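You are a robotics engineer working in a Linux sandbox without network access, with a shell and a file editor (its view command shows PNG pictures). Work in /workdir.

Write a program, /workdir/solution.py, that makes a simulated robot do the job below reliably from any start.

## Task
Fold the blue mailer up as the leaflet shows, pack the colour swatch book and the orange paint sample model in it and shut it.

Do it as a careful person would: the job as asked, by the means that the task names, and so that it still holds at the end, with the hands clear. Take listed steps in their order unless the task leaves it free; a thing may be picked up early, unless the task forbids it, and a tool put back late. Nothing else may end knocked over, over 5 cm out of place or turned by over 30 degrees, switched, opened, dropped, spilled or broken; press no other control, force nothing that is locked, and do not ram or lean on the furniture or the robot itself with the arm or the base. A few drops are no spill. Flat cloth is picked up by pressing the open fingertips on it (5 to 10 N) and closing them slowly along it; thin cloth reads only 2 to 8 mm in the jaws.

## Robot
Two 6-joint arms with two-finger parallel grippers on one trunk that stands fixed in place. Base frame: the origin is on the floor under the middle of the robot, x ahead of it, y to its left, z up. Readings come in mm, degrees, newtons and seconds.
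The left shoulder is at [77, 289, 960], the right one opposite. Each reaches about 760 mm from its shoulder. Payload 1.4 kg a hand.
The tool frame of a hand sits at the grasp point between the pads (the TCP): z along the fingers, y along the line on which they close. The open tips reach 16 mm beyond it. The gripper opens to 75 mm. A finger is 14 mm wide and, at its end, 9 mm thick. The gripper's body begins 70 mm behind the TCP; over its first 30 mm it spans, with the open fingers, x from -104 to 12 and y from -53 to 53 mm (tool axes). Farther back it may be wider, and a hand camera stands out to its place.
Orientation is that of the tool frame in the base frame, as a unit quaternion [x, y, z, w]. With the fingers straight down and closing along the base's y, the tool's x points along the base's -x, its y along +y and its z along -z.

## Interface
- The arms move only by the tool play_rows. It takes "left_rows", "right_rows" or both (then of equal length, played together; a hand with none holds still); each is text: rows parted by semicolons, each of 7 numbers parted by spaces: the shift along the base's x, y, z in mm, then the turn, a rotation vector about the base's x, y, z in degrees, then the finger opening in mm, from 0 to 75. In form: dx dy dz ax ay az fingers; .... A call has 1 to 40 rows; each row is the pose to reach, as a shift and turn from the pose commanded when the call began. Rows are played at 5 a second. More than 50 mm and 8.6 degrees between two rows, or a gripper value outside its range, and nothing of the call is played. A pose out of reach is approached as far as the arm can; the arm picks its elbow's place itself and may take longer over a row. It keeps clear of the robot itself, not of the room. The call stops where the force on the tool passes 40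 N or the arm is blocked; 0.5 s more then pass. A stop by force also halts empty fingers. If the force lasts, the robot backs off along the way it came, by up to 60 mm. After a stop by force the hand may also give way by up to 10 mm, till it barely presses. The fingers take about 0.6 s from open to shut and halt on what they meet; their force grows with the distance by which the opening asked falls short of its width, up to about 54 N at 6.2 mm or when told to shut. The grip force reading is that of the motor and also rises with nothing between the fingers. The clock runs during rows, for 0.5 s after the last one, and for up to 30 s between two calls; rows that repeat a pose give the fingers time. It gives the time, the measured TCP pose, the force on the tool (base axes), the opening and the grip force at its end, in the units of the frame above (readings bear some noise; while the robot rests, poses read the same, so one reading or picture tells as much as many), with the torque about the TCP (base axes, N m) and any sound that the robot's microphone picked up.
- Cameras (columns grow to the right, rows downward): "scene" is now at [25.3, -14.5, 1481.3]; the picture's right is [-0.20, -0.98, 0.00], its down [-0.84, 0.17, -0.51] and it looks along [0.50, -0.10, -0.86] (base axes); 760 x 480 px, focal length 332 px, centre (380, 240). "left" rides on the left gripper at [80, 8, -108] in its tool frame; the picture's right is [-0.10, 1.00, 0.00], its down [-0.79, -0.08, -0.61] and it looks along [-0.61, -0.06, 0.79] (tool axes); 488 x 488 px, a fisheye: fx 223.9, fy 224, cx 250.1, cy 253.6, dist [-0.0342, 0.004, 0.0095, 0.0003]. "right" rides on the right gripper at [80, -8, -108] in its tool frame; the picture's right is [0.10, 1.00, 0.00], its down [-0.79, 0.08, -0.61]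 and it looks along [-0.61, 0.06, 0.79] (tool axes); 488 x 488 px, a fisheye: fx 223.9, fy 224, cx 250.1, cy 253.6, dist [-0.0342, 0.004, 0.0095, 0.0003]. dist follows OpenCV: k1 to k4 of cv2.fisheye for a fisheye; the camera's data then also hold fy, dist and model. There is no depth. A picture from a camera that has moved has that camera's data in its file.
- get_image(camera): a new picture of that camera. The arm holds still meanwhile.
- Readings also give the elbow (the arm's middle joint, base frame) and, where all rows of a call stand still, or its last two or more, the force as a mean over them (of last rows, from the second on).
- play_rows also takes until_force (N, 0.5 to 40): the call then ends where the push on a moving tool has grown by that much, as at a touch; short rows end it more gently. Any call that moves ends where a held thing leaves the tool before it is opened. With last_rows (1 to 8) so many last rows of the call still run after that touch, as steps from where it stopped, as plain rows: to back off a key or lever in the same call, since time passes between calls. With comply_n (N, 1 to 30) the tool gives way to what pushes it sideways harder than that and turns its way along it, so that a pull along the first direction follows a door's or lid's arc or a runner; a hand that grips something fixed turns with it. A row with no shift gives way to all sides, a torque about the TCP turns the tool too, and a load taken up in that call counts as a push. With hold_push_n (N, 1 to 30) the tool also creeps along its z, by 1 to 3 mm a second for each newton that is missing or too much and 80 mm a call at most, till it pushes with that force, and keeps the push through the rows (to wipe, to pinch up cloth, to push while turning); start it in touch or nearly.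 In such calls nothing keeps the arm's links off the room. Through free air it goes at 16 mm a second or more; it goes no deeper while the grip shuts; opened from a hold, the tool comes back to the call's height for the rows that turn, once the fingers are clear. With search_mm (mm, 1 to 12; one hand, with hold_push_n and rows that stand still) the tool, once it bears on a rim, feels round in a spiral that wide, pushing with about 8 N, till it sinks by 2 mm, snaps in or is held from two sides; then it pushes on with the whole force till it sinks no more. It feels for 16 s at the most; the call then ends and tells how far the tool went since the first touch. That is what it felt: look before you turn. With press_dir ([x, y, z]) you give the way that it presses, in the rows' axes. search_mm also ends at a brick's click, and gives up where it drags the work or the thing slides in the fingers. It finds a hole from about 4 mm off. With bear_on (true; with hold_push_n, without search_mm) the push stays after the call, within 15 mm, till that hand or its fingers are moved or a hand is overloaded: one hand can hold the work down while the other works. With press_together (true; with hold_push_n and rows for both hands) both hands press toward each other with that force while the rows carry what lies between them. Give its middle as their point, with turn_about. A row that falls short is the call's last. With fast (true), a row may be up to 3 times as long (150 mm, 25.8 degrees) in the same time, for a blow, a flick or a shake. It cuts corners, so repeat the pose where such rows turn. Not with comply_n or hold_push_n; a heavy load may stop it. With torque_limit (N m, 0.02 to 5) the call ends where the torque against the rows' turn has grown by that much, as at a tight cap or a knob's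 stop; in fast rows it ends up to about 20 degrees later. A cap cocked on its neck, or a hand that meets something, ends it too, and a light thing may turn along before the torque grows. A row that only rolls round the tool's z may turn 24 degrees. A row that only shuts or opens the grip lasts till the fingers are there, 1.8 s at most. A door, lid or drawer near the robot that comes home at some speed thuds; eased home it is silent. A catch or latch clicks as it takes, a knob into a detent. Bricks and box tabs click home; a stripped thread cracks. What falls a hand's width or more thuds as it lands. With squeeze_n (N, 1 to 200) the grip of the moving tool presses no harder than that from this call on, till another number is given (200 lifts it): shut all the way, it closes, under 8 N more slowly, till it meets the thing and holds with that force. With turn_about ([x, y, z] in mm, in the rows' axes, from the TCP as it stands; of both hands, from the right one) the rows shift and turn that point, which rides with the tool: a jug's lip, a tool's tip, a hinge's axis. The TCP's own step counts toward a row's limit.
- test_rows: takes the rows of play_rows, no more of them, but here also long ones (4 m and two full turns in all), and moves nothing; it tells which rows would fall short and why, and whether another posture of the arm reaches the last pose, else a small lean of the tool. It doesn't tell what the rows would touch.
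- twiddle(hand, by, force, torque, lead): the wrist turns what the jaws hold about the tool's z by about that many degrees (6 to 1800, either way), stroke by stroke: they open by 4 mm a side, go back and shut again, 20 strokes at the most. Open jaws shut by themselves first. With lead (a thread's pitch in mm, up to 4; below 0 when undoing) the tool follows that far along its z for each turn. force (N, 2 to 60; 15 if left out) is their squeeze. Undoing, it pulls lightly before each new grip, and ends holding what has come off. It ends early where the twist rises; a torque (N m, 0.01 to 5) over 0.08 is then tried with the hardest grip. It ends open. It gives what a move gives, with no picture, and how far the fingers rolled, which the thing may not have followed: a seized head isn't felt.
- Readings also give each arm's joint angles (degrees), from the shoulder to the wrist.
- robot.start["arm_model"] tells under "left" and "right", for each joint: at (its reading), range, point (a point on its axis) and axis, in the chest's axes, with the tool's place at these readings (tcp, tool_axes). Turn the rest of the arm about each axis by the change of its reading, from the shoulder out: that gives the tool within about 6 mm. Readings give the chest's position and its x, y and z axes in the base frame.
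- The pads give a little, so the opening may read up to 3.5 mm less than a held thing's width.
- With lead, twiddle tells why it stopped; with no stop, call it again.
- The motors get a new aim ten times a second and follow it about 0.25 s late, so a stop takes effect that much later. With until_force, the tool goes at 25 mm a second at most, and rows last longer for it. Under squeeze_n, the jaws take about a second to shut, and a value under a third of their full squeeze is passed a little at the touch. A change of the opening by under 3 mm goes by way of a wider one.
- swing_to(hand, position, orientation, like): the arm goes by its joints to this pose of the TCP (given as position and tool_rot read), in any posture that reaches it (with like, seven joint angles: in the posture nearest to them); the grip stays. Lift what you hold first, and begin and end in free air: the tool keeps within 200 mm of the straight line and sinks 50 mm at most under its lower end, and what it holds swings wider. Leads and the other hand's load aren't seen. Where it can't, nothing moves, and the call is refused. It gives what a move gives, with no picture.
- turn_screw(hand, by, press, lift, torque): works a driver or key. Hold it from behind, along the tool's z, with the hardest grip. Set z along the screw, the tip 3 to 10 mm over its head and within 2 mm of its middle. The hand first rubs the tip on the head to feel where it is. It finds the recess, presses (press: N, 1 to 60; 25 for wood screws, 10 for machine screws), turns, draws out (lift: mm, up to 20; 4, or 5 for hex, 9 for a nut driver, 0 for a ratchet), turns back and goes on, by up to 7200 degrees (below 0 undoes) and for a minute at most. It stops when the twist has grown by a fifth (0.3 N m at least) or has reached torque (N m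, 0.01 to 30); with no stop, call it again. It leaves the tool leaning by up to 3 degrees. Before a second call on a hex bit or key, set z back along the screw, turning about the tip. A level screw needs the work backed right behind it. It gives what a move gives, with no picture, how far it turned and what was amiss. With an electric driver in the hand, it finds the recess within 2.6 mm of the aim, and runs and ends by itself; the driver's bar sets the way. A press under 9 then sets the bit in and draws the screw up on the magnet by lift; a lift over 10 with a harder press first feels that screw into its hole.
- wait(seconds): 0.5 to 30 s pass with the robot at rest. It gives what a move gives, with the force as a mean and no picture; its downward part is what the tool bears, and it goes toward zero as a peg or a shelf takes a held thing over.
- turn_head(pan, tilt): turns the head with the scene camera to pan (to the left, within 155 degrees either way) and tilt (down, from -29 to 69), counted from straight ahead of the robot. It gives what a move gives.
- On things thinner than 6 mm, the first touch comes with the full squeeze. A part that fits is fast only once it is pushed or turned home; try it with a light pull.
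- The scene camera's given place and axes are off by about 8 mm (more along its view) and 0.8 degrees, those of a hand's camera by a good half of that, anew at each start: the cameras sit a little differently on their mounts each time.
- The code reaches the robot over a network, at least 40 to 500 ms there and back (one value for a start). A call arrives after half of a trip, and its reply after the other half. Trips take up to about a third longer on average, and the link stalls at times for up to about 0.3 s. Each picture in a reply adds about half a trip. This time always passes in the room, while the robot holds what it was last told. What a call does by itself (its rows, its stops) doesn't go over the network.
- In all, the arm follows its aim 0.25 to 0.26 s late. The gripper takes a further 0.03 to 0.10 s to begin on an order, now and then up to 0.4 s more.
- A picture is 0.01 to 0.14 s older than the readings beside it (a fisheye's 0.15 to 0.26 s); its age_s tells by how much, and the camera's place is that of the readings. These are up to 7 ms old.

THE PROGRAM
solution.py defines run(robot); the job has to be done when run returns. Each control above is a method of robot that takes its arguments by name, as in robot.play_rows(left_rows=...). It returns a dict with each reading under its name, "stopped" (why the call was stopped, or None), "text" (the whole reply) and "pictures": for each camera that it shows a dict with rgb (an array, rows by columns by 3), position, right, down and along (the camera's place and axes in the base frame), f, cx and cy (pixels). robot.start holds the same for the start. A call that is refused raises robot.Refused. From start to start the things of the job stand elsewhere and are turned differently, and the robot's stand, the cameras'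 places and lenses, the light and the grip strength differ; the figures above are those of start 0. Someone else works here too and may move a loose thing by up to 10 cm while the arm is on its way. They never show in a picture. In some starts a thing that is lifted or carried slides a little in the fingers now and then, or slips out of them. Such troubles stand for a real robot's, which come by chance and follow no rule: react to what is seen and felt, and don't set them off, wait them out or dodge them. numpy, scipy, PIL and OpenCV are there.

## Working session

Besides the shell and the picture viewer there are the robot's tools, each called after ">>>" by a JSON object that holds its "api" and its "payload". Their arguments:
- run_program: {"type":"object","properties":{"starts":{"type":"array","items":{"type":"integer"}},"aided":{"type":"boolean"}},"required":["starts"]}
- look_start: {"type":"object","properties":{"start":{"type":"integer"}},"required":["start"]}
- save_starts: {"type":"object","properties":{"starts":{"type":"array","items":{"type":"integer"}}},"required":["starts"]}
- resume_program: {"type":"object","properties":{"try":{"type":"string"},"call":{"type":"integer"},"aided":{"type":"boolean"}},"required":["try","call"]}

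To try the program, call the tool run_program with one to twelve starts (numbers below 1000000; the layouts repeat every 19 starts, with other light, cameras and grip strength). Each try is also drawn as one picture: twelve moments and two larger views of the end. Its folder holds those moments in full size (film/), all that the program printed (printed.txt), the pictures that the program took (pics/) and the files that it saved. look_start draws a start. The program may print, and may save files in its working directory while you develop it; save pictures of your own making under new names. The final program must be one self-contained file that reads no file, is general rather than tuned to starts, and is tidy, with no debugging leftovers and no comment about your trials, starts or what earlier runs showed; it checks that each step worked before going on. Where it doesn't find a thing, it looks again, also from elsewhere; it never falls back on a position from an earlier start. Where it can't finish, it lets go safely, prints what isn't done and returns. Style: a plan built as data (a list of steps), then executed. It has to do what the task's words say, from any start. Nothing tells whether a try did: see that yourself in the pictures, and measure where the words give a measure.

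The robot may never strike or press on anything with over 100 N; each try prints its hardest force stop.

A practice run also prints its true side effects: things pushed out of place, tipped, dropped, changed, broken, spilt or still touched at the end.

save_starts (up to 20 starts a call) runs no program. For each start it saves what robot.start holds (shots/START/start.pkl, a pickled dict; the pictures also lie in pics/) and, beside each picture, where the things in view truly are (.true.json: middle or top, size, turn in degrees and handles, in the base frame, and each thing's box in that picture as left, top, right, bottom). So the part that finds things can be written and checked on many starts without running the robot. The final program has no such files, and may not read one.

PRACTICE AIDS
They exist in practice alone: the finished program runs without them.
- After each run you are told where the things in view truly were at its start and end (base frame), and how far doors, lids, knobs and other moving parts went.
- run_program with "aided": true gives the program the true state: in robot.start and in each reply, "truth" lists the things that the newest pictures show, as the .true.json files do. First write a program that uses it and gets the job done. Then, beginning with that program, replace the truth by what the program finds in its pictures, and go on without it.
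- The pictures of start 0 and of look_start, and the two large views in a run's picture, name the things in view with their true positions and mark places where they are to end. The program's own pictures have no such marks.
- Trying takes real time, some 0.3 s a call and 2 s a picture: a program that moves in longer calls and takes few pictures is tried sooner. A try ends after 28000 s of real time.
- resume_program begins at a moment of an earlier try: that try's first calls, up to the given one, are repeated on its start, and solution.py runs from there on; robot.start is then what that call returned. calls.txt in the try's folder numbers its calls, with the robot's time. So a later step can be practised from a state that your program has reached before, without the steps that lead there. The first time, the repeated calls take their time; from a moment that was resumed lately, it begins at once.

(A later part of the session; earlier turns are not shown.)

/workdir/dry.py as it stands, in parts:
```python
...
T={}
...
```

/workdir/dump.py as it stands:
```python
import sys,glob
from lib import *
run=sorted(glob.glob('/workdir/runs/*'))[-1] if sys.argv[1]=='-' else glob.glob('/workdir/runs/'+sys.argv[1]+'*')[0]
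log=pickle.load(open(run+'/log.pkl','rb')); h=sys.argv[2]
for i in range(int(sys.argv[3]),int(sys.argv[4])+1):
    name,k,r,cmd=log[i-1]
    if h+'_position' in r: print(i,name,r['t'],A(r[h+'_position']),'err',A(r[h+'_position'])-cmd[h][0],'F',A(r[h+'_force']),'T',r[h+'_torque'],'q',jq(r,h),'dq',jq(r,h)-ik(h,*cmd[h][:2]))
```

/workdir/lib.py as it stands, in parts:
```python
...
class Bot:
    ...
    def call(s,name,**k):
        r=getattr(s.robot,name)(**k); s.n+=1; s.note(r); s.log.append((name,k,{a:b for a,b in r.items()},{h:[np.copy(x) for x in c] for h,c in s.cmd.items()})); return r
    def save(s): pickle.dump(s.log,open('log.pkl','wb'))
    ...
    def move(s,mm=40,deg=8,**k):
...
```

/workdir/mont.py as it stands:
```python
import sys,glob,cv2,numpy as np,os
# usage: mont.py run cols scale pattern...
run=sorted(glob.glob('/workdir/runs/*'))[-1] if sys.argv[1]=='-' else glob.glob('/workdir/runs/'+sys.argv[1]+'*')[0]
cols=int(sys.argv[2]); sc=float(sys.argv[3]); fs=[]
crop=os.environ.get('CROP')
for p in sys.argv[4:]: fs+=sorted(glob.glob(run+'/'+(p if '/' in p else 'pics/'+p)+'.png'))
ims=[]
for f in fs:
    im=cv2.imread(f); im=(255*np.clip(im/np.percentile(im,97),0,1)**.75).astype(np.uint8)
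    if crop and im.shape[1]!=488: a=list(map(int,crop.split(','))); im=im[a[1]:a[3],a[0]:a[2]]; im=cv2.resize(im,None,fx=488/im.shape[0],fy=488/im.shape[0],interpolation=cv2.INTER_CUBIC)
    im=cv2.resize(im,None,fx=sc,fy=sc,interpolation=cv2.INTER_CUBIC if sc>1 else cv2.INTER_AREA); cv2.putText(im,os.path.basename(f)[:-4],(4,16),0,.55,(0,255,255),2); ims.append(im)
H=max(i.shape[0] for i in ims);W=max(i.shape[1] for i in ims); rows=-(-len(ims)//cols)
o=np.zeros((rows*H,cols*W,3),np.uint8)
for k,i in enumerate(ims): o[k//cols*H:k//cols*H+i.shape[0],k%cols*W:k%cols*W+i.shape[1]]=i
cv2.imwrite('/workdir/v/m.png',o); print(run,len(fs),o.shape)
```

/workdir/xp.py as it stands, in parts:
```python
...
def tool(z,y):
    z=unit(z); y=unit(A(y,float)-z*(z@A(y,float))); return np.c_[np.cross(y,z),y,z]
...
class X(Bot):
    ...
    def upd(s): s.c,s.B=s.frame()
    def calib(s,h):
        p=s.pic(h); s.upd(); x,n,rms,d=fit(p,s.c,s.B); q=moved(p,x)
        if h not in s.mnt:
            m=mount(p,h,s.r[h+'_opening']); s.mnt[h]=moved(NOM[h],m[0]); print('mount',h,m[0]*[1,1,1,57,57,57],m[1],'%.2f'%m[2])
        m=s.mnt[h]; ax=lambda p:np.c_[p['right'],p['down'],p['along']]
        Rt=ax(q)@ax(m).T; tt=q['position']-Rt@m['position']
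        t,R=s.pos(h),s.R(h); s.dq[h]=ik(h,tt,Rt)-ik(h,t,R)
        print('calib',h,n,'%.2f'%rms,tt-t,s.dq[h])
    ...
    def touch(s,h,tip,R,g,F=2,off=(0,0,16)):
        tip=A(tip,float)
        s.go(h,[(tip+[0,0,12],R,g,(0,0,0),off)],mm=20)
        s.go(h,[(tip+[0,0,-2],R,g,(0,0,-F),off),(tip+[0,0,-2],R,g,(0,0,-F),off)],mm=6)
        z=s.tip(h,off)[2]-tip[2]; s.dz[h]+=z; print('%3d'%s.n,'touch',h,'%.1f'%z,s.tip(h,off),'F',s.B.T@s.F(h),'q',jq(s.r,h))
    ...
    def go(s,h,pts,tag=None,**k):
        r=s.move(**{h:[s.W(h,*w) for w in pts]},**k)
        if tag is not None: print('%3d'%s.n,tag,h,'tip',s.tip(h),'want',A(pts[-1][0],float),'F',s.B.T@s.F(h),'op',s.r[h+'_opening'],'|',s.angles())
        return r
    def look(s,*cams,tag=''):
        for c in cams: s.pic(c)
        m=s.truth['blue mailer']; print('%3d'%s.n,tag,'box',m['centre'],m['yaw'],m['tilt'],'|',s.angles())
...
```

>>> {"api": "run_program", "payload": {"starts": [6], "aided": true}}

```text
start 6: the program ran to its end; ended at 76 s after 42 calls; force stops 0; side effects: sample box right side is still touched; picture: runs/008_start6/film.png
truly, at the start (base frame, mm): blue mailer middle [481.0, 114.0, 741.0], turned -77.0 degrees; colour swatch book middle [475.0, -227.0, 752.0], turned -91.0 degrees; blue mailer inside top [485.0, 115.0, 743.0], turned -77.0 degrees; orange paint sample model middle [399.0, -228.0, 753.0], turned -86.0 degrees; blue mailer left front ear middle [378.0, 200.0, 741.0], turned to -0.0 degrees (shut 90.0, open 0.0); blue mailer front wall middle [402.0, 95.0, 741.0], turned to 0.0 degrees (shut 90.0, open 0.0); blue mailer left outer wall middle [454.0, 230.0, 741.0], turned to -0.0 degrees (shut 90.0, open 0.0); blue mailer left wall top middle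 [446.0, 263.0, 741.0], turned to -0.0 degrees (shut 90.0, open 0.0); blue mailer left inner wall middle [438.0, 295.0, 741.0], turned to -0.0 degrees (shut 90.0, open 0.0); blue mailer left back ear middle [535.0, 237.0, 741.0], turned to 0.0 degrees (shut 90.0, open 0.0); blue mailer right front ear middle [427.0, -9.0, 741.0], turned to -0.0 degrees (shut 90.0, open 0.0); blue mailer back wall middle [561.0, 133.0, 741.0], turned to -0.0 degrees (shut 90.0, open 0.0); blue mailer right outer wall middle [508.0, -2.0, 741.0], turned to -0.0 degrees (shut 90.0, open 0.0); blue mailer right wall top middle [516.0, -35.0, 741.0], turned to -0.0 degrees (shut 90.0, open 0.0); blue mailer right back ear middle [584.0, 28.0, 741.0], turned to 0.0 degrees (shut 90.0, open 0.0); blue mailer left lid wing middle [616.0, 248.0, 741.0], turned to 0.0 degrees (shut 90.0, open 0.0)
truly, at the end (base frame, mm): blue mailer middle [481.0, 114.0, 741.0], turned -77.0 degrees; colour swatch book middle [475.0, -227.0, 752.0], turned -91.0 degrees; blue mailer inside top [485.0, 115.0, 743.0], turned -77.0 degrees; orange paint sample model middle [399.0, -228.0, 753.0], turned -86.0 degrees; blue mailer right outer wall middle [508.0, -2.0, 741.0], turned to -0.0 degrees (shut 90.0, open 0.0); blue mailer right wall top middle [516.0, -35.0, 741.0], turned to 0.4 degrees (shut 90.0, open 0.0); blue mailer right inner wall middle [524.0, -67.0, 742.0], turned to -0.0 degrees (shut 90.0, open 0.0); blue mailer right front ear middle [427.0, -9.0, 741.0], turned to 0.0 degrees (shut 90.0, open 0.0); blue mailer front wall middle [402.0, 95.0, 741.0], turned to 0.0 degrees (shut 90.0, open 0.0); blue mailer right back ear middle [584.0, 28.0, 741.0], turned to 0.0 degrees (shut 90.0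, open 0.0); blue mailer left front ear middle [378.0, 200.0, 742.0], turned to -0.0 degrees (shut 90.0, open 0.0); blue mailer left outer wall middle [454.0, 230.0, 742.0], turned to -0.0 degrees (shut 90.0, open 0.0); blue mailer back wall middle [561.0, 133.0, 741.0], turned to 0.0 degrees (shut 90.0, open 0.0); blue mailer right lid wing middle [662.0, 54.0, 741.0], turned to 0.0 degrees (shut 90.0, open 0.0); blue mailer left wall top middle [446.0, 263.0, 742.0], turned to -0.0 degrees (shut 90.0, open 0.0); blue mailer left inner wall middle [438.0, 295.0, 741.0], turned to -0.0 degrees (shut 90.0, open 0.0)
truly, parts that move: blue mailer left front ear turns from 90 (shut) to 0 (open) degrees: -0 at the start, -0 to -0 on the way, -0 at the end; blue mailer front wall turns from 90 (shut) to 0 (open) degrees: 0 at the start, 0 to 0 on the way, 0 at the end; blue mailer left outer wall turns from 90 (shut) to 0 (open) degrees: -0 at the start, -0 to -0 on the way, -0 at the end; blue mailer left wall top turns from 90 (shut) to 0 (open) degrees: -0 at the start, -0 to -0 on the way, -0 at the end; blue mailer left inner wall turns from 90 (shut) to 0 (open) degrees: -0 at the start, -0 to -0 on the way, -0 at the end; blue mailer left back ear turns from 90 (shut) to 0 (open) degrees: 0 at the start, 0 to 0 on the way, -0 at the end; blue mailer right front ear turns from 90 (shut) to 0 (open) degrees: -0 at the start, -0 to -0 on the way, 0 at the end; blue mailer back wall turns from 90 (shut) to 0 (open) degrees: -0 at the start, -0 to -0 on the way, 0 at the end
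mount right [-3.4  1.1  4.6 -0.1  0.  -0.2] 76 0.21
calib right 213 0.29 [1.8 1.1 0.9] [ 1.  -0.7  1.1 -1.3  2.7 -2. ]
  6 touch right 4.0 [127.1  -2.6   2.5] F [-0.  -1.3  4.9] q [ 30.5  60.   65.   35.7  77.5 -22.8]
  7 hold right tip [128.1  -3.3   0.7] want [125.    0.    2.5] F [ 1.2 -3.3 10.4] op 0.0 | 
mount left [-1.2 -0.4  6.1  0.   0.1  0.2] 72 0.14
calib left 232 0.27 [ 1.9  9.3 -2.9] [-1.1  1.2 -0.8  1.1  1.5  3. ]
 12 touch left 0.6 [ -41.5 -124.2    0. ] F [ 0.6 -0.   4.6] q [ 44.7  31.3 123.4  12.8 104.6 -37.9]
 13 push left tip [ -35.1 -101.9    6.1] want [ -40. -114.    0.] F [-1.   0.2  0.2] op 0.1 | 
 14  box [481.0, 114.0, 741.0] -77.0 0 | 
 15 arc left tip [-34.7 -99.8  10. ] want [ -40. -114.    5.] F [ 0.3 -0.1 -0.5] op 0.1 | 
 16  box [481.0, 114.0, 741.0] -77.0 0 | 
 17 arc left tip [-34.6 -99.2  17.2] want [ -40. -113.   12.] F [ 0.4  0.1 -1.3] op 0.1 | 
 18  box [481.0, 114.0, 741.0] -77.0 0 | 
 19 arc left tip [-36.6 -97.1  23.6] want [ -40. -109.   20.] F [ 0.  -1.1 -1.3] op 0.1 | 
 20  box [481.0, 114.0, 741.0] -77.0 0 | 
 21 arc left tip [-37.5 -90.2  33. ] want [ -40. -100.   30.] F [-0.3 -0.4 -0.4] op 0.1 | 
 22  box [481.0, 114.0, 741.0] -77.0 0 | 
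 23 arc left tip [-38.1 -79.7  39.2] want [-40. -85.  38.] F [-0.4 -0.  -0.5] op 0.1 | 
 24  box [481.0, 114.0, 741.0] -77.0 0 | 
 25 arc left tip [-38.6 -64.3  44.2] want [-40. -68.  42.] F [-0.7 -0.5 -0.2] op 0.1 | 
 26  box [481.0, 114.0, 741.0] -77.0 0 | 
 27 arc left tip [-38.9 -52.7  48.3] want [-40. -56.  45.] F [-0.7 -1.6 -1.1] op 0.1 | 
 28  box [481.0, 114.0, 741.0] -77.0 0 | 
 29 over left tip [-38.9 -53.1  47.9] want [-40. -56.  45.] F [-1.1 -1.4  0.2] op 0.1 | 
 31  box [481.0, 114.0, 741.0] -77.0 0 | 
 32 over left tip [-39.2 -38.1  47.7] want [-40. -40.  45.] F [ 0.3 -0.8  2.4] op 0.1 | 
 34  box [481.0, 114.0, 741.0] -77.0 0 | 
 35 over left tip [-38.7 -25.2  43.9] want [-40. -28.  42.] F [-1.4 -1.1  0.5] op 0.1 | 
 37  box [481.0, 114.0, 741.0] -77.0 0 | 
 38 over left tip [-38.1 -13.   35.3] want [-40. -15.  32.] F [-0.  -1.  -0.2] op 0.1 | 
 40  box [481.0, 114.0, 741.0] -77.0 0 | 
 42  box [481.0, 114.0, 741.0] -77.0 0 |
```

```bash
cd /workdir && cat $(ls -d runs/* | tail -1)/printed.txt | cut -c1-200 | head -12; python3 mont.py - 5 0.6 '0[1-9]*_left'
```

```text
mount right [-3.4  1.1  4.6 -0.1  0.  -0.2] 76 0.21
calib right 213 0.29 [1.8 1.1 0.9] [ 1.  -0.7  1.1 -1.3  2.7 -2. ]
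  6 touch right 4.0 [127.1  -2.6   2.5] F [-0.  -1.3  4.9] q [ 30.5  60.   65.   35.7  77.5 -22.8]
  7 hold right tip [128.1  -3.3   0.7] want [125.    0.    2.5] F [ 1.2 -3.3 10.4] op 0.0 | 
mount left [-1.2 -0.4  6.1  0.   0.1  0.2] 72 0.14
calib left 232 0.27 [ 1.9  9.3 -2.9] [-1.1  1.2 -0.8  1.1  1.5  3. ]
 12 touch left 0.6 [ -41.5 -124.2    0. ] F [ 0.6 -0.   4.6] q [ 44.7  31.3 123.4  12.8 104.6 -37.9]
 13 push left tip [ -35.1 -101.9    6.1] want [ -40. -114.    0.] F [-1.   0.2  0.2] op 0.1 | 
 14  box [481.0, 114.0, 741.0] -77.0 0 | 
 15 arc left tip [-34.7 -99.8  10. ] want [ -40. -114.    5.] F [ 0.3 -0.1 -0.5] op 0.1 | 
 16  box [481.0, 114.0, 741.0] -77.0 0 | 
 17 arc left tip [-34.6 -99.2  17.2] want [ -40. -113.   12.] F [ 0.4  0.1 -1.3] op 0.1 | 
/workdir/runs/008_start6 14 (879, 1465, 3)
```

View /workdir/v/m.png

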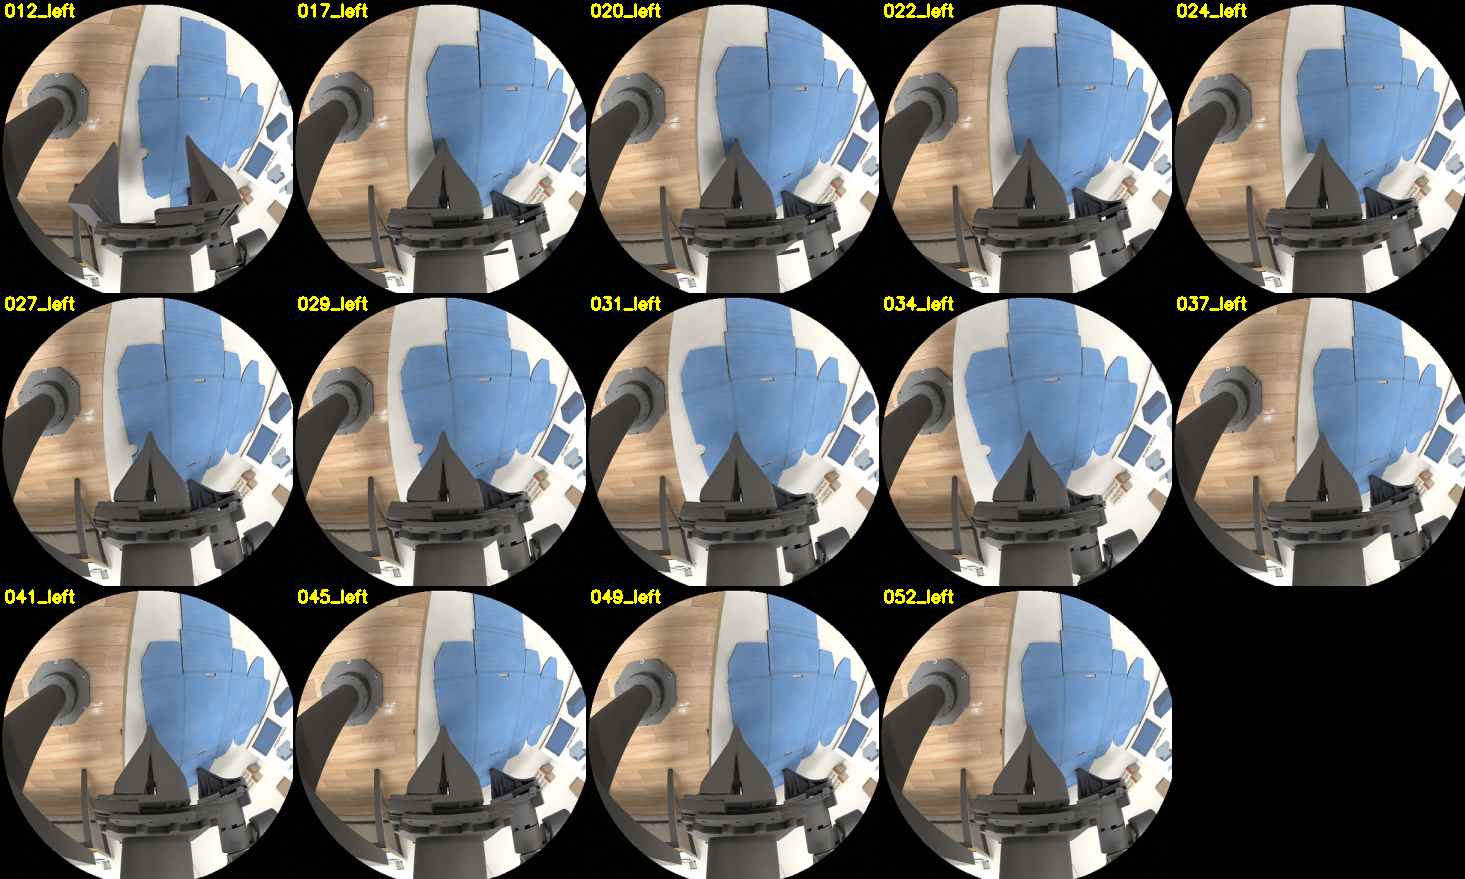

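```bash
cd /workdir && cat > solution.py <<'EOF'
import sys; sys.path.insert(0,'/workdir')
from xp import *
def run(robot):
    b=X(robot); b.upd(); L,R='left','right'
    b.call('turn_head',pan=5,tilt=60)
    D=tool([0,0,-1],[-1,0,0])
    H=tool([-.3,.3,-1],[-1,-1,0])
    side=lambda t:tool([0,np.sin(np.radians(t)),-np.cos(np.radians(t))],[0,1,0])
    b.move(right=[([330,-300,930],DOWN,75)])
    b.go(R,[([170,0,70],H,75)]); b.calib(R)
    b.touch(R,[135,0,2.5],H,0)
    b.go(R,[([135,0,2.5],H,0,(0,0,-10))],tag='hold')
    b.go(L,[([-40,-120,60],side(20),75)]); b.calib(L)
    fw=lambda:b.truth['front wall']['now']
    for tilt in [20,35,10,0]:
        S=side(tilt)
        b.touch(L,[-30,-122,0],S,0)
        b.go(L,[([-30,-110,-1.5],S,0)],mm=3,tag='slide%d'%tilt)
        b.go(L,[([-30,-100,-1],S,0)],mm=3,tag='push')
        for y,z in [(-100,4),(-100,9),(-98,16)]: b.go(L,[([-30,y,z],S,0)],mm=3,tag='arc')
        b.look(L)
        if fw()>5: break
        b.go(L,[([-30,-122,20],S,0)])
    if fw()>5:
        for y,z in [(-94,24),(-86,33),(-76,39),(-64,42),(-54,45)]:
            b.go(L,[([-30,y,z],S,0)],mm=4,tag='arc')
        b.look(L)
        for y,z in [(-54,45),(-40,45),(-28,42),(-15,32)]:
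            b.go(L,[([-30,y,z],S,0)],mm=6,tag='over'); b.look(L)
            b.go(L,[([-30,-90,45],S,0),([-30,-120,45],S,0)],mm=10); b.look(L)
        b.call('wait',seconds=10); b.look(L)
    b.save()
EOF
python3 dry.py 6
```

```text
dry ok 45 calls 54 s
```

>>> {"api": "run_program", "payload": {"starts": [6], "aided": true}}

```text
start 6: the program ran to its end; ended at 66 s after 45 calls; force stops 0; side effects: sample box right side is still touched; sample box right roll is still touched; picture: runs/009_start6/film.png
truly, at the start (base frame, mm): blue mailer middle [481.0, 114.0, 741.0], turned -77.0 degrees; colour swatch book middle [475.0, -227.0, 752.0], turned -91.0 degrees; blue mailer inside top [485.0, 115.0, 743.0], turned -77.0 degrees; orange paint sample model middle [399.0, -228.0, 753.0], turned -86.0 degrees; blue mailer left front ear middle [378.0, 200.0, 741.0], turned to -0.0 degrees (shut 90.0, open 0.0); blue mailer front wall middle [402.0, 95.0, 741.0], turned to 0.0 degrees (shut 90.0, open 0.0); blue mailer left outer wall middle [454.0, 230.0, 741.0], turned to -0.0 degrees (shut 90.0, open 0.0); blue mailer left wall top middle [446.0, 263.0, 741.0], turned to -0.0 degrees (shut 90.0, open 0.0); blue mailer left inner wall middle [438.0, 295.0, 741.0], turned to -0.0 degrees (shut 90.0, open 0.0); blue mailer left back ear middle [535.0, 237.0, 741.0], turned to 0.0 degrees (shut 90.0, open 0.0); blue mailer right front ear middle [427.0, -9.0, 741.0], turned to -0.0 degrees (shut 90.0, open 0.0); blue mailer back wall middle [561.0, 133.0, 741.0], turned to -0.0 degrees (shut 90.0, open 0.0); blue mailer right outer wall middle [508.0, -2.0, 741.0], turned to -0.0 degrees (shut 90.0, open 0.0); blue mailer right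 wall top middle [516.0, -35.0, 741.0], turned to -0.0 degrees (shut 90.0, open 0.0); blue mailer right back ear middle [584.0, 28.0, 741.0], turned to 0.0 degrees (shut 90.0, open 0.0); blue mailer left lid wing middle [616.0, 248.0, 741.0], turned to 0.0 degrees (shut 90.0, open 0.0)
truly, at the end (base frame, mm): blue mailer middle [487.0, 115.0, 742.0], turned -79.0 degrees; colour swatch book middle [475.0, -227.0, 752.0], turned -91.0 degrees; blue mailer inside top [491.0, 116.0, 743.0], turned -79.0 degrees; orange paint sample model middle [399.0, -228.0, 753.0], turned -86.0 degrees; blue mailer right wall top middle [517.0, -35.0, 742.0], turned to 1.7 degrees (shut 90.0, open 0.0); blue mailer right outer wall middle [510.0, -2.0, 741.0], turned to -0.0 degrees (shut 90.0, open 0.0); blue mailer right inner wall middle [523.0, -67.0, 742.0], turned to -0.0 degrees (shut 90.0, open 0.0); blue mailer front wall middle [407.0, 99.0, 742.0], turned to 1.0 degrees (shut 90.0, open 0.0); blue mailer right front ear middle [429.0, -6.0, 742.0], turned to 0.9 degrees (shut 90.0, open 0.0); blue mailer right back ear middle [587.0, 25.0, 742.0], turned to 1.2 degrees (shut 90.0, open 0.0); blue mailer left front ear middle [387.0, 205.0, 742.0], turned to 0.0 degrees (shut 90.0, open 0.0); blue mailer left outer wall middle [464.0, 232.0, 742.0], turned to -0.1 degrees (shut 90.0, open 0.0); blue mailer back wall middle [567.0, 131.0, 742.0], turned to 0.1 degrees (shut 90.0, open 0.0); blue mailer right lid wing middle [666.0, 49.0, 742.0], turned to 1.3 degrees (shut 90.0, open 0.0); blue mailer left wall top middle [457.0, 265.0, 742.0], turned to 0.0 degrees (shut 90.0, open 0.0); blue mailer left inner wall middle [451.0, 297.0, 742.0], turned to 0.1 degrees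 (shut 90.0, open 0.0)
truly, parts that move: blue mailer left front ear turns from 90 (shut) to 0 (open) degrees: -0 at the start, -0 to -0 on the way, 0 at the end; blue mailer front wall turns from 90 (shut) to 0 (open) degrees: 0 at the start, 0 to 2.6 on the way, 1 at the end; blue mailer left outer wall turns from 90 (shut) to 0 (open) degrees: -0 at the start, -0.1 to -0 on the way, -0.1 at the end; blue mailer left wall top turns from 90 (shut) to 0 (open) degrees: -0 at the start, -0 to -0 on the way, 0 at the end; blue mailer left inner wall turns from 90 (shut) to 0 (open) degrees: -0 at the start, -0 to 0.1 on the way, 0.1 at the end; blue mailer left back ear turns from 90 (shut) to 0 (open) degrees: 0 at the start, 0 to 0 on the way, 0 at the end; blue mailer right front ear turns from 90 (shut) to 0 (open) degrees: -0 at the start, -0 to 0.9 on the way, 0.9 at the end; blue mailer back wall turns from 90 (shut) to 0 (open) degrees: -0 at the start, -0.3 to 0.1 on the way, 0.1 at the end
 left tip [ -32.3 -109.2    0.8] want [ -30. -100.   -1.] F [ 0.1 -3.   3.4] op 0.1 | 
 14 arc left tip [ -32.2 -109.     1.3] want [ -30. -100.    4.] F [-0.3 -2.9  0.8] op 0.1 | 
 15 arc left tip [ -32.8 -105.7    4.7] want [ -30. -100.    9.] F [ 0.6 -0.4 -0.3] op 0.1 | 
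 16 arc left tip [ -30.8 -102.1   12.7] want [-30. -98.  16.] F [ 0.1 -0.9 -0.7] op 0.1 | 
 17  box [482.0, 114.0, 742.0] -77.0 0 | 
 20 touch left 2.8 [ -32.2 -122.5    0. ] F [-0.7 -1.9  6.6] q [ 52.1  33.  129.1  -0.4 119.8 -34. ]
 21 slide35 left tip [ -33.  -111.     0.7] want [ -30.  -110.    -1.5] F [-1.  -0.6  1.4] op 0.1 | 
 22 push left tip [ -33.1 -106.9    0.9] want [ -30. -100.   -1.] F [-1.7 -3.4  3. ] op 0.1 | 
 23 arc left tip [ -33.3 -106.     1.6] want [ -30. -100.    4.] F [-0.1 -1.4  0.6] op 0.1 | 
 24 arc left tip [ -31.  -104.7    5.5] want [ -30. -100.    9.] F [ 0.4 -0.7 -0.8] op 0.1 | 
 25 arc left tip [-30.9 -99.9  13.2] want [-30. -98.  16.] F [ 0.9 -0.1 -0.5] op 0.1 | 
 26  box [483.0, 114.0, 742.0] -77.0 0 | 
 29 touch left -3.7 [ -30.1 -124.7    0. ] F [0.3 0.  0.6] q [ 41.7  34.9 114.   23.8  96.2 -39.9]
 30 slide10 left tip [ -30.3 -115.5   -0.5] want [ -30.  -110.    -1.5] F [-0.6 -1.3 -0.3] op 0.1 | 
 31 push left tip [ -32.  -112.9   -1.5] want [ -30. -100.   -1.] F [-1.6 -2.3  1.6] op 0.1 | 
 32 arc left tip [ -32.6 -111.5   -0.7] want [ -30. -100.    4.] F [-0.9 -2.1 -1.5] op 0.1 | 
 33 arc left tip [ -32.9 -111.5    2.2] want [ -30. -100.    9.] F [ 0.2 -1.1 -1.2] op 0.1 | FW=2
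 34 arc left tip [ -32.9 -110.7    8.8] want [-30. -98.  16.] F [-0.4 -1.1 -3.5] op 0.1 | FW=2 RBE=1 RLW=2 ROW=1 RWT=2
 35  box [486.0, 115.0, 747.0] -79.0 2 | FW=2 RBE=1 RLW=2 ROW=1 RWT=2
 38 touch left -2.6 [ -29.6 -123.     0. ] F [0.7 0.2 1. ] q [ 37.9  39.1 105.9  33.3  88.6 -43.4]
 39 slide0 left tip [ -30.1 -112.4   -0.9] want [ -30.  -110.    -1.5] F [-1.4 -1.9 -0.3] op 0.1 | FW=1 RBE=1 RFE=1 RLW=1 RWT=2
 40 push left tip [ -30.3 -111.2   -0.6] want [ -30. -100.   -1.] F [ 0.3 -1.7  0.1] op 0.1 | FW=1 RBE=1 RFE=1 RLW=1 RWT=2
 41 arc left tip [ -30.9 -111.4   -0. ] want [ -30. -100.    4.] F [ 0.2 -1.6 -0.7] op 0.1 | FW=1 RBE=1 RFE=1 RLW=1 RWT=2
 42 arc left tip [ -30.7 -111.2    3.8] want [ -30. -100.    9.] F [ 0.5 -0.7 -0.6] op 0.1 | FW=2 RBE=1 RFE=1 RLW=1 ROW=1 RWT=2
 43 arc left tip [ -30.9 -110.6    9.7] want [-30. -98.  16.] F [-0.1 -1.6 -2. ] op 0.1 | FW=3 RBE=1 RFE=1 RLW=2 ROW=1 RWT=2
 44  box [487.0, 115.0, 748.0] -79.0 3 | FW=3 RBE=1 RFE=1 RLW=2 ROW=1 RWT=2
```

```bash
cd /workdir && cat > solution.py <<'EOF'
import sys; sys.path.insert(0,'/workdir')
from xp import *
def run(robot):
    b=X(robot); b.upd(); L,R='left','right'
    b.call('turn_head',pan=5,tilt=60)
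    H=tool([-.8,0,-1],[-1,0,0])
    side=lambda t:tool([0,np.sin(np.radians(t)),-np.cos(np.radians(t))],[0,1,0])
    b.move(right=[([330,-300,930],DOWN,75)])
    b.go(L,[([-65,-120,60],side(5),75)]); b.calib(L)
    b.go(R,[([120,0,70],H,75)]); b.calib(R)
    b.touch(R,[58,22,2.5],H,0)
    b.go(R,[([58,22,2.5],H,0,(0,0,-12))],tag='hold')
    S=side(5); x=-65
    b.touch(L,[x,-122,0],S,0)
    b.go(L,[([x,-100,-1.5],S,0)],mm=3,tag='push')
    for y,z in [(-100,6),(-99,14),(-96,22),(-90,30),(-82,38),(-72,44),(-62,46),(-50,46)]: b.go(L,[([x,y,z],S,0)],mm=3,tag='arc')
    b.look(L)
    for y,z,t in [(-50,46,5),(-36,44,5),(-24,38,5),(-12,26,0)]:
        b.go(L,[([x,y,z],side(t),0)],mm=6,tag='over')
        b.go(L,[([x,-70,45],S,0),([x,-115,45],S,0)],mm=10,tag='back'); b.look(L)
    b.call('wait',seconds=15); b.look('scene')
    b.save()
EOF
python3 dry.py 6
```

```text
call 5 right margin -99 [510.2 -12.7 822.5] None
call 7 right margin -99 [511.7   0.4 811.4] None
call 7 right margin -99 [513.2  13.5 800.3] None
call 7 right margin -99 [514.7  26.6 789.2] None
call 7 right margin -99 [516.2  39.6 778.1] None
call 7 right margin -99 [517.7  52.7 767. ] None
call 8 right margin -99 [517.7  52.7 762.3] None
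call 8 right margin -99 [517.7  52.7 757.7] None
call 8 right margin -99 [517.7  52.7 753. ] None
call 8 right margin -99 [517.7  52.7 753. ] None
Traceback (most recent call last):
  File "/workdir/dry.py", line 32, in <module>
    with contextlib.redirect_stdout(io.StringIO()): solution.run(f)
                                                    ~~~~~~~~~~~~^^^
  File "/workdir/solution.py", line 11, in run
    b.touch(R,[58,22,2.5],H,0)
    ~~~~~~~^^^^^^^^^^^^^^^^^^^
  File "/workdir/xp.py", line 28, in touch
    z=s.tip(h,off)[2]-tip[2]; s.dz[h]+=z; print('%3d'%s.n,'touch',h,'%.1f'%z,s.tip(h,off),'F',s.B.T@s.F(h),'q',jq(s.r,h))
      ~~~~~^^^^^^^
  File "/workdir/xp.py", line 30, in tip
    p,R=fk(h,ik(h,s.pos(h),s.R(h))+s.dq[h]); return s.B.T@(p+R@A(off,float)-s.c-[0,0,s.dz[h]])
             ~~~~~~~~~~~~~~~~~~~~~^~~~~~~~
TypeError: unsupported operand type(s) for +: 'NoneType' and 'float'
```

>>> {"api": "run_program", "payload": {"starts": [6], "aided": true}}

```text
start 6: the program crashed; ended at 7 s after 4 calls; force stops 0; side effects: none; picture: runs/010_start6/film.png
truly, at the start (base frame, mm): blue mailer middle [481.0, 114.0, 741.0], turned -77.0 degrees; colour swatch book middle [475.0, -227.0, 752.0], turned -91.0 degrees; blue mailer inside top [485.0, 115.0, 743.0], turned -77.0 degrees; orange paint sample model middle [399.0, -228.0, 753.0], turned -86.0 degrees; blue mailer left front ear middle [378.0, 200.0, 741.0], turned to -0.0 degrees (shut 90.0, open 0.0); blue mailer front wall middle [402.0, 95.0, 741.0], turned to 0.0 degrees (shut 90.0, open 0.0); blue mailer left outer wall middle [454.0, 230.0, 741.0], turned to -0.0 degrees (shut 90.0, open 0.0); blue mailer left wall top middle [446.0, 263.0, 741.0], turned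 to -0.0 degrees (shut 90.0, open 0.0); blue mailer left inner wall middle [438.0, 295.0, 741.0], turned to -0.0 degrees (shut 90.0, open 0.0); blue mailer left back ear middle [535.0, 237.0, 741.0], turned to 0.0 degrees (shut 90.0, open 0.0); blue mailer right front ear middle [427.0, -9.0, 741.0], turned to -0.0 degrees (shut 90.0, open 0.0); blue mailer back wall middle [561.0, 133.0, 741.0], turned to -0.0 degrees (shut 90.0, open 0.0); blue mailer right outer wall middle [508.0, -2.0, 741.0], turned to -0.0 degrees (shut 90.0, open 0.0); blue mailer right wall top middle [516.0, -35.0, 741.0], turned to -0.0 degrees (shut 90.0, open 0.0); blue mailer right back ear middle [584.0, 28.0, 741.0], turned to 0.0 degrees (shut 90.0, open 0.0); blue mailer left lid wing middle [616.0, 248.0, 741.0], turned to 0.0 degrees (shut 90.0, open 0.0)
truly, at the end (base frame, mm): blue mailer middle [481.0, 114.0, 741.0], turned -77.0 degrees; colour swatch book middle [475.0, -227.0, 752.0], turned -91.0 degrees; blue mailer inside top [485.0, 115.0, 743.0], turned -77.0 degrees; orange paint sample model middle [399.0, -228.0, 753.0], turned -86.0 degrees; blue mailer left front ear middle [378.0, 200.0, 741.0], turned to -0.0 degrees (shut 90.0, open 0.0); blue mailer front wall middle [402.0, 95.0, 741.0], turned to 0.0 degrees (shut 90.0, open 0.0); blue mailer left outer wall middle [454.0, 230.0, 741.0], turned to -0.0 degrees (shut 90.0, open 0.0); blue mailer left wall top middle [446.0, 263.0, 741.0], turned to -0.0 degrees (shut 90.0, open 0.0); blue mailer left inner wall middle [438.0, 295.0, 741.0], turned to -0.0 degrees (shut 90.0, open 0.0); blue mailer right front ear middle [427.0, -9.0, 741.0], turned to -0.0 degrees (shut 90.0, open 0.0); blue mailer left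 back ear middle [535.0, 237.0, 741.0], turned to 0.0 degrees (shut 90.0, open 0.0); blue mailer back wall middle [561.0, 133.0, 741.0], turned to -0.0 degrees (shut 90.0, open 0.0); white sample tray middle [439.0, -228.0, 745.0], turned -89.0 degrees; blue mailer right outer wall middle [508.0, -2.0, 741.0], turned to -0.0 degrees (shut 90.0, open 0.0); blue mailer right wall top middle [516.0, -35.0, 741.0], turned to -0.0 degrees (shut 90.0, open 0.0); blue mailer right back ear middle [584.0, 28.0, 741.0], turned to 0.0 degrees (shut 90.0, open 0.0)
truly, parts that move: blue mailer left front ear turns from 90 (shut) to 0 (open) degrees: -0 at the start, -0 to -0 on the way, -0 at the end; blue mailer front wall turns from 90 (shut) to 0 (open) degrees: 0 at the start, 0 to 0 on the way, 0 at the end; blue mailer left outer wall turns from 90 (shut) to 0 (open) degrees: -0 at the start, -0 to -0 on the way, -0 at the end; blue mailer left wall top turns from 90 (shut) to 0 (open) degrees: -0 at the start, -0 to -0 on the way, -0 at the end; blue mailer left inner wall turns from 90 (shut) to 0 (open) degrees: -0 at the start, -0 to -0 on the way, -0 at the end; blue mailer left back ear turns from 90 (shut) to 0 (open) degrees: 0 at the start, 0 to 0 on the way, 0 at the end; blue mailer right front ear turns from 90 (shut) to 0 (open) degrees: -0 at the start, -0 to -0 on the way, -0 at the end; blue mailer back wall turns from 90 (shut) to 0 (open) degrees: -0 at the start, -0 to -0 on the way, -0 at the end
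mount left [-1.5 -0.2  6.3  0.   0.2  0.3] 78 0.20
calib left 221 0.32 [ 0.9  8.3 -0.2] [-0.9  1.3 -1.5  1.9  1.6  3.7]
reach ('right', [120, 0, 70], None)
```

```bash
cd /workdir && cat >> xp.py <<'EOF'
    def radial(s,h,tip,tilt,roll=0):
        v=s.c+s.B@A(tip,float)-[60,300*SIDE[h],0]
        return s.B.T@Rz(np.degrees(np.arctan2(v[1],v[0])))@Ry(-tilt)@Rz(roll)@DOWN
EOF
sed -i 's/H=tool(\[-.8,0,-1\],\[-1,0,0\])/H=b.radial(R,[58,22,0],35)/' solution.py; python3 dry.py 6
```

```text
dry ok 35 calls 52 s
```

>>> {"api": "run_program", "payload": {"starts": [6], "aided": true}}

```text
start 6: the program ran to its end; ended at 72 s after 35 calls; force stops 0; side effects: none; picture: runs/011_start6/film.png
truly, at the start (base frame, mm): blue mailer middle [481.0, 114.0, 741.0], turned -77.0 degrees; colour swatch book middle [475.0, -227.0, 752.0], turned -91.0 degrees; blue mailer inside top [485.0, 115.0, 743.0], turned -77.0 degrees; orange paint sample model middle [399.0, -228.0, 753.0], turned -86.0 degrees; blue mailer left front ear middle [378.0, 200.0, 741.0], turned to -0.0 degrees (shut 90.0, open 0.0); blue mailer front wall middle [402.0, 95.0, 741.0], turned to 0.0 degrees (shut 90.0, open 0.0); blue mailer left outer wall middle [454.0, 230.0, 741.0], turned to -0.0 degrees (shut 90.0, open 0.0); blue mailer left wall top middle [446.0, 263.0, 741.0], turned to -0.0 degrees (shut 90.0, open 0.0); blue mailer left inner wall middle [438.0, 295.0, 741.0], turned to -0.0 degrees (shut 90.0, open 0.0); blue mailer left back ear middle [535.0, 237.0, 741.0], turned to 0.0 degrees (shut 90.0, open 0.0); blue mailer right front ear middle [427.0, -9.0, 741.0], turned to -0.0 degrees (shut 90.0, open 0.0); blue mailer back wall middle [561.0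, 133.0, 741.0], turned to -0.0 degrees (shut 90.0, open 0.0); blue mailer right outer wall middle [508.0, -2.0, 741.0], turned to -0.0 degrees (shut 90.0, open 0.0); blue mailer right wall top middle [516.0, -35.0, 741.0], turned to -0.0 degrees (shut 90.0, open 0.0); blue mailer right back ear middle [584.0, 28.0, 741.0], turned to 0.0 degrees (shut 90.0, open 0.0); blue mailer left lid wing middle [616.0, 248.0, 741.0], turned to 0.0 degrees (shut 90.0, open 0.0)
truly, at the end (base frame, mm): blue mailer middle [529.0, 118.0, 742.0], turned -81.0 degrees; colour swatch book middle [475.0, -227.0, 752.0], turned -91.0 degrees; blue mailer inside top [533.0, 119.0, 743.0], turned -81.0 degrees; orange paint sample model middle [399.0, -228.0, 753.0], turned -86.0 degrees; blue mailer right outer wall middle [549.0, 1.0, 742.0], turned to -0.1 degrees (shut 90.0, open 0.0); blue mailer right front ear middle [467.0, -1.0, 742.0], turned to -0.0 degrees (shut 90.0, open 0.0); blue mailer right wall top middle [554.0, -33.0, 742.0], turned to 0.1 degrees (shut 90.0, open 0.0); blue mailer front wall middle [448.0, 105.0, 742.0], turned to 0.0 degrees (shut 90.0, open 0.0); blue mailer left front ear middle [432.0, 211.0, 742.0], turned to -0.0 degrees (shut 90.0, open 0.0); blue mailer right inner wall middle [560.0, -65.0, 742.0], turned to 0.1 degrees (shut 90.0, open 0.0); blue mailer right back ear middle [626.0, 25.0, 742.0], turned to 0.0 degrees (shut 90.0, open 0.0); blue mailer back wall middle [610.0, 132.0, 742.0], turned to -0.2 degrees (shut 90.0, open 0.0); blue mailer left outer wall middle [509.0, 236.0, 742.0], turned to -0.1 degrees (shut 90.0, open 0.0); blue mailer left wall top middle [504.0, 269.0, 742.0], turned to 0.2 degrees (shut 90.0, open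 0.0); blue mailer right lid wing middle [706.0, 47.0, 742.0], turned to 0.1 degrees (shut 90.0, open 0.0); blue mailer lid middle [689.0, 145.0, 742.0], turned to 0.1 degrees (shut 90.0, open 0.0)
truly, parts that move: blue mailer left front ear turns from 90 (shut) to 0 (open) degrees: -0 at the start, -0 to -0 on the way, -0 at the end; blue mailer front wall turns from 90 (shut) to 0 (open) degrees: 0 at the start, 0 to 0 on the way, 0 at the end; blue mailer left outer wall turns from 90 (shut) to 0 (open) degrees: -0 at the start, -0.1 to -0 on the way, -0.1 at the end; blue mailer left wall top turns from 90 (shut) to 0 (open) degrees: -0 at the start, -0 to 0.2 on the way, 0.2 at the end; blue mailer left inner wall turns from 90 (shut) to 0 (open) degrees: -0 at the start, -0 to 0.1 on the way, 0.1 at the end; blue mailer left back ear turns from 90 (shut) to 0 (open) degrees: 0 at the start, 0 to 0 on the way, 0 at the end; blue mailer right front ear turns from 90 (shut) to 0 (open) degrees: -0 at the start, -0 to -0 on the way, -0 at the end; blue mailer back wall turns from 90 (shut) to 0 (open) degrees: -0 at the start, -0.2 to 1.1 on the way, -0.2 at the end
 2.5] want [58.  22.   2.5] F [ 0.3 -0.9  0.6] op 0.0 | 
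 11 touch left -0.7 [ -67.3 -124.2    0. ] F [-0.9 -0.3  4.1] q [ 35.7  32.6 118.4  24.6  91.9 -45.7]
 12 push left tip [ -69.3 -114.1   -0.4] want [ -65.  -100.    -1.5] F [-0.5 -2.9  2.8] op 0.0 | 
 13 arc left tip [ -68.8 -110.8    1.6] want [ -65. -100.    6.] F [ 0.5 -1.  -1. ] op 0.0 | 
 14 arc left tip [ -68.6 -109.3    9.2] want [-65. -99.  14.] F [-0.6 -1.7 -1.8] op 0.0 | 
 15 arc left tip [ -68.8 -107.7   16.2] want [-65. -96.  22.] F [-0.2 -1.1 -1.1] op 0.0 | 
 16 arc left tip [ -68.5 -101.    25.3] want [-65. -90.  30.] F [ 0.4 -0.9 -1.6] op 0.0 | BW=1
 17 arc left tip [-67.3 -91.4  34.2] want [-65. -82.  38.] F [-0.3 -2.  -1. ] op 0.0 | BW=1
 18 arc left tip [-66.6 -79.5  42.8] want [-65. -72.  44.] F [-1.3 -1.2 -1.1] op 0.0 | BW=1
 19 arc left tip [-66.9 -70.4  44.2] want [-65. -62.  46.] F [-1.2 -1.6 -0.1] op 0.0 | BW=1
 20 arc left tip [-68.8 -63.4  45.3] want [-65. -50.  46.] F [-0.5 -1.5  0.1] op 0.0 | BW=1
 21  box [530.0, 117.0, 768.0] -81.0 8 | BW=1
 22 over left tip [-68.7 -63.3  45.3] want [-65. -50.  46.] F [-0.9 -2.3  0.3] op 0.0 | BW=1
 23 back left tip [ -65.4 -117.5   44. ] want [ -65. -115.   45.] F [0.5 0.4 0.5] op 0.0 | 
 24  box [529.0, 118.0, 742.0] -81.0 0 | 
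   stopped: None
   extra {'left hand out of reach, approached as far as the arm can': 'row 13 (row 13: the arm would meet the other arm; short by 8.0 mm and 0.0 degrees)'}
 25 over left tip [-66.5 -56.4  45.8] want [-65. -36.  44.] F [-1.9 -1.9  1.2] op 0.0 | 
 26 back left tip [ -64.5 -110.1   42.7] want [ -65. -115.   45.] F [0.9 0.8 0.4] op 0.0 | 
 27  box [529.0, 118.0, 742.0] -81.0 0 | 
   stopped: None
   extra {'left hand out of reach, approached as far as the arm can': 'row 12 (row 12: the arm would meet the other arm; short by 8.0 mm and 0.0 degrees)'}
 28 over left tip [-65.5 -53.7  40.7] want [-65. -24.  38.] F [-0.7 -1.5 -0.3] op 0.0 | 
 29 back left tip [ -62.8 -111.7   41.7] want [ -65. -115.   45.] F [ 0.4  0.9 -0.3] op 0.0 | 
 30  box [529.0, 118.0, 742.0] -81.0 0 | 
   stopped: None
   extra {'left hand out of reach, approached as far as the arm can': 'row 8 (row 8: the arm would meet the other arm; short by 6.0 mm and 0.0 degrees)'}
 31 over left tip [-62.1 -71.1  37.6] want [-65. -12.  26.] F [-1.  -0.7  0.3] op 0.0 | 
 32 back left tip [ -66.6 -115.4   43.2] want [ -65. -115.   45.] F [1.3 1.7 0.1] op 0.0 | 
 33  box [529.0, 118.0, 742.0] -81.0 0 | 
 35  box [529.0, 118.0, 742.0] -81.0 0 |
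```

```bash
cd /workdir && head -12 runs/011_start6/printed.txt | cut -c1-220; python3 dump.py - right 5 8; python3 mont.py - 3 0.9 '00[1-9]_right' '02[0-6]_left' 'film/05*'
```

```text
mount left [-1.5 -0.2  6.3  0.   0.2  0.3] 78 0.20
calib left 221 0.31 [ 0.9  8.3 -0.2] [-0.9  1.3 -1.5  1.9  1.6  3.7]
mount right [-3.3  0.9  4.9 -0.1 -0.1 -0.3] 76 0.21
calib right 249 0.21 [1.4 0.4 0.2] [ 1.2 -0.1  0.3 -0.7  3.3 -2. ]
   stopped: None
   extra {'right hand out of reach, approached as far as the arm can': 'row 4 (row 4: the arm would meet the other arm; short by 9.0 mm and 0.0 degrees)'}
   stopped: None
   extra {'right hand out of reach, approached as far as the arm can': 'row 1 (row 1: the arm would meet the other arm; short by 6.0 mm and 0.0 degrees)'}
  8 touch right 29.9 [78.2 16.5  2.5] F [ 1.6 -1.6  0.8] q [36.  53.2 76.5 15.7 86.8 -0.3]
   stopped: None
   extra {'right hand out of reach, approached as far as the arm can': 'row 1 (row 1: the arm would meet the other arm; short by 29.0 mm and 5.0 degrees)'}
  9 hold right tip [78.2 16.5  2.5] want [58.  22.   2.5] F [ 0.3 -0.9  0.6] op 0.0 | 
5 play_rows 9.6 [498.5 -11.8 823.3] err [-2.3 -3.2  0.2] F [ 2.5  0.4 -0.5] T [-0.04, 0.06, -0.01] q [32.7 42.  87.7 15.4 87.  -4.5] dq [-0.1 -0.8  1.2 -0.5  0.3  0.2]
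7 play_rows 12.0 [505.5  34.2 786. ] err [ -2.  -21.2  18.2] F [-2.  -2.2  0.1] T [-0.02, 0.0, 0.0] q [36.  52.7 77.3 15.4 86.9 -0.3] dq [-1.3 -5.4  6.1 -0.7  0.2 -2.3]
8 play_rows 13.6 [506.4  35.  785.5] err [  7.5 -13.9  44.2] F [-1.2 -1.9  0.8] T [0.03, 0.0, 0.02] q [36.  53.2 76.5 15.7 86.8 -0.3] dq [-1.3 -7.4  4.5  0.2  0.1 -2.3]
/workdir/runs/011_start6 3 (439, 1728, 3)
```

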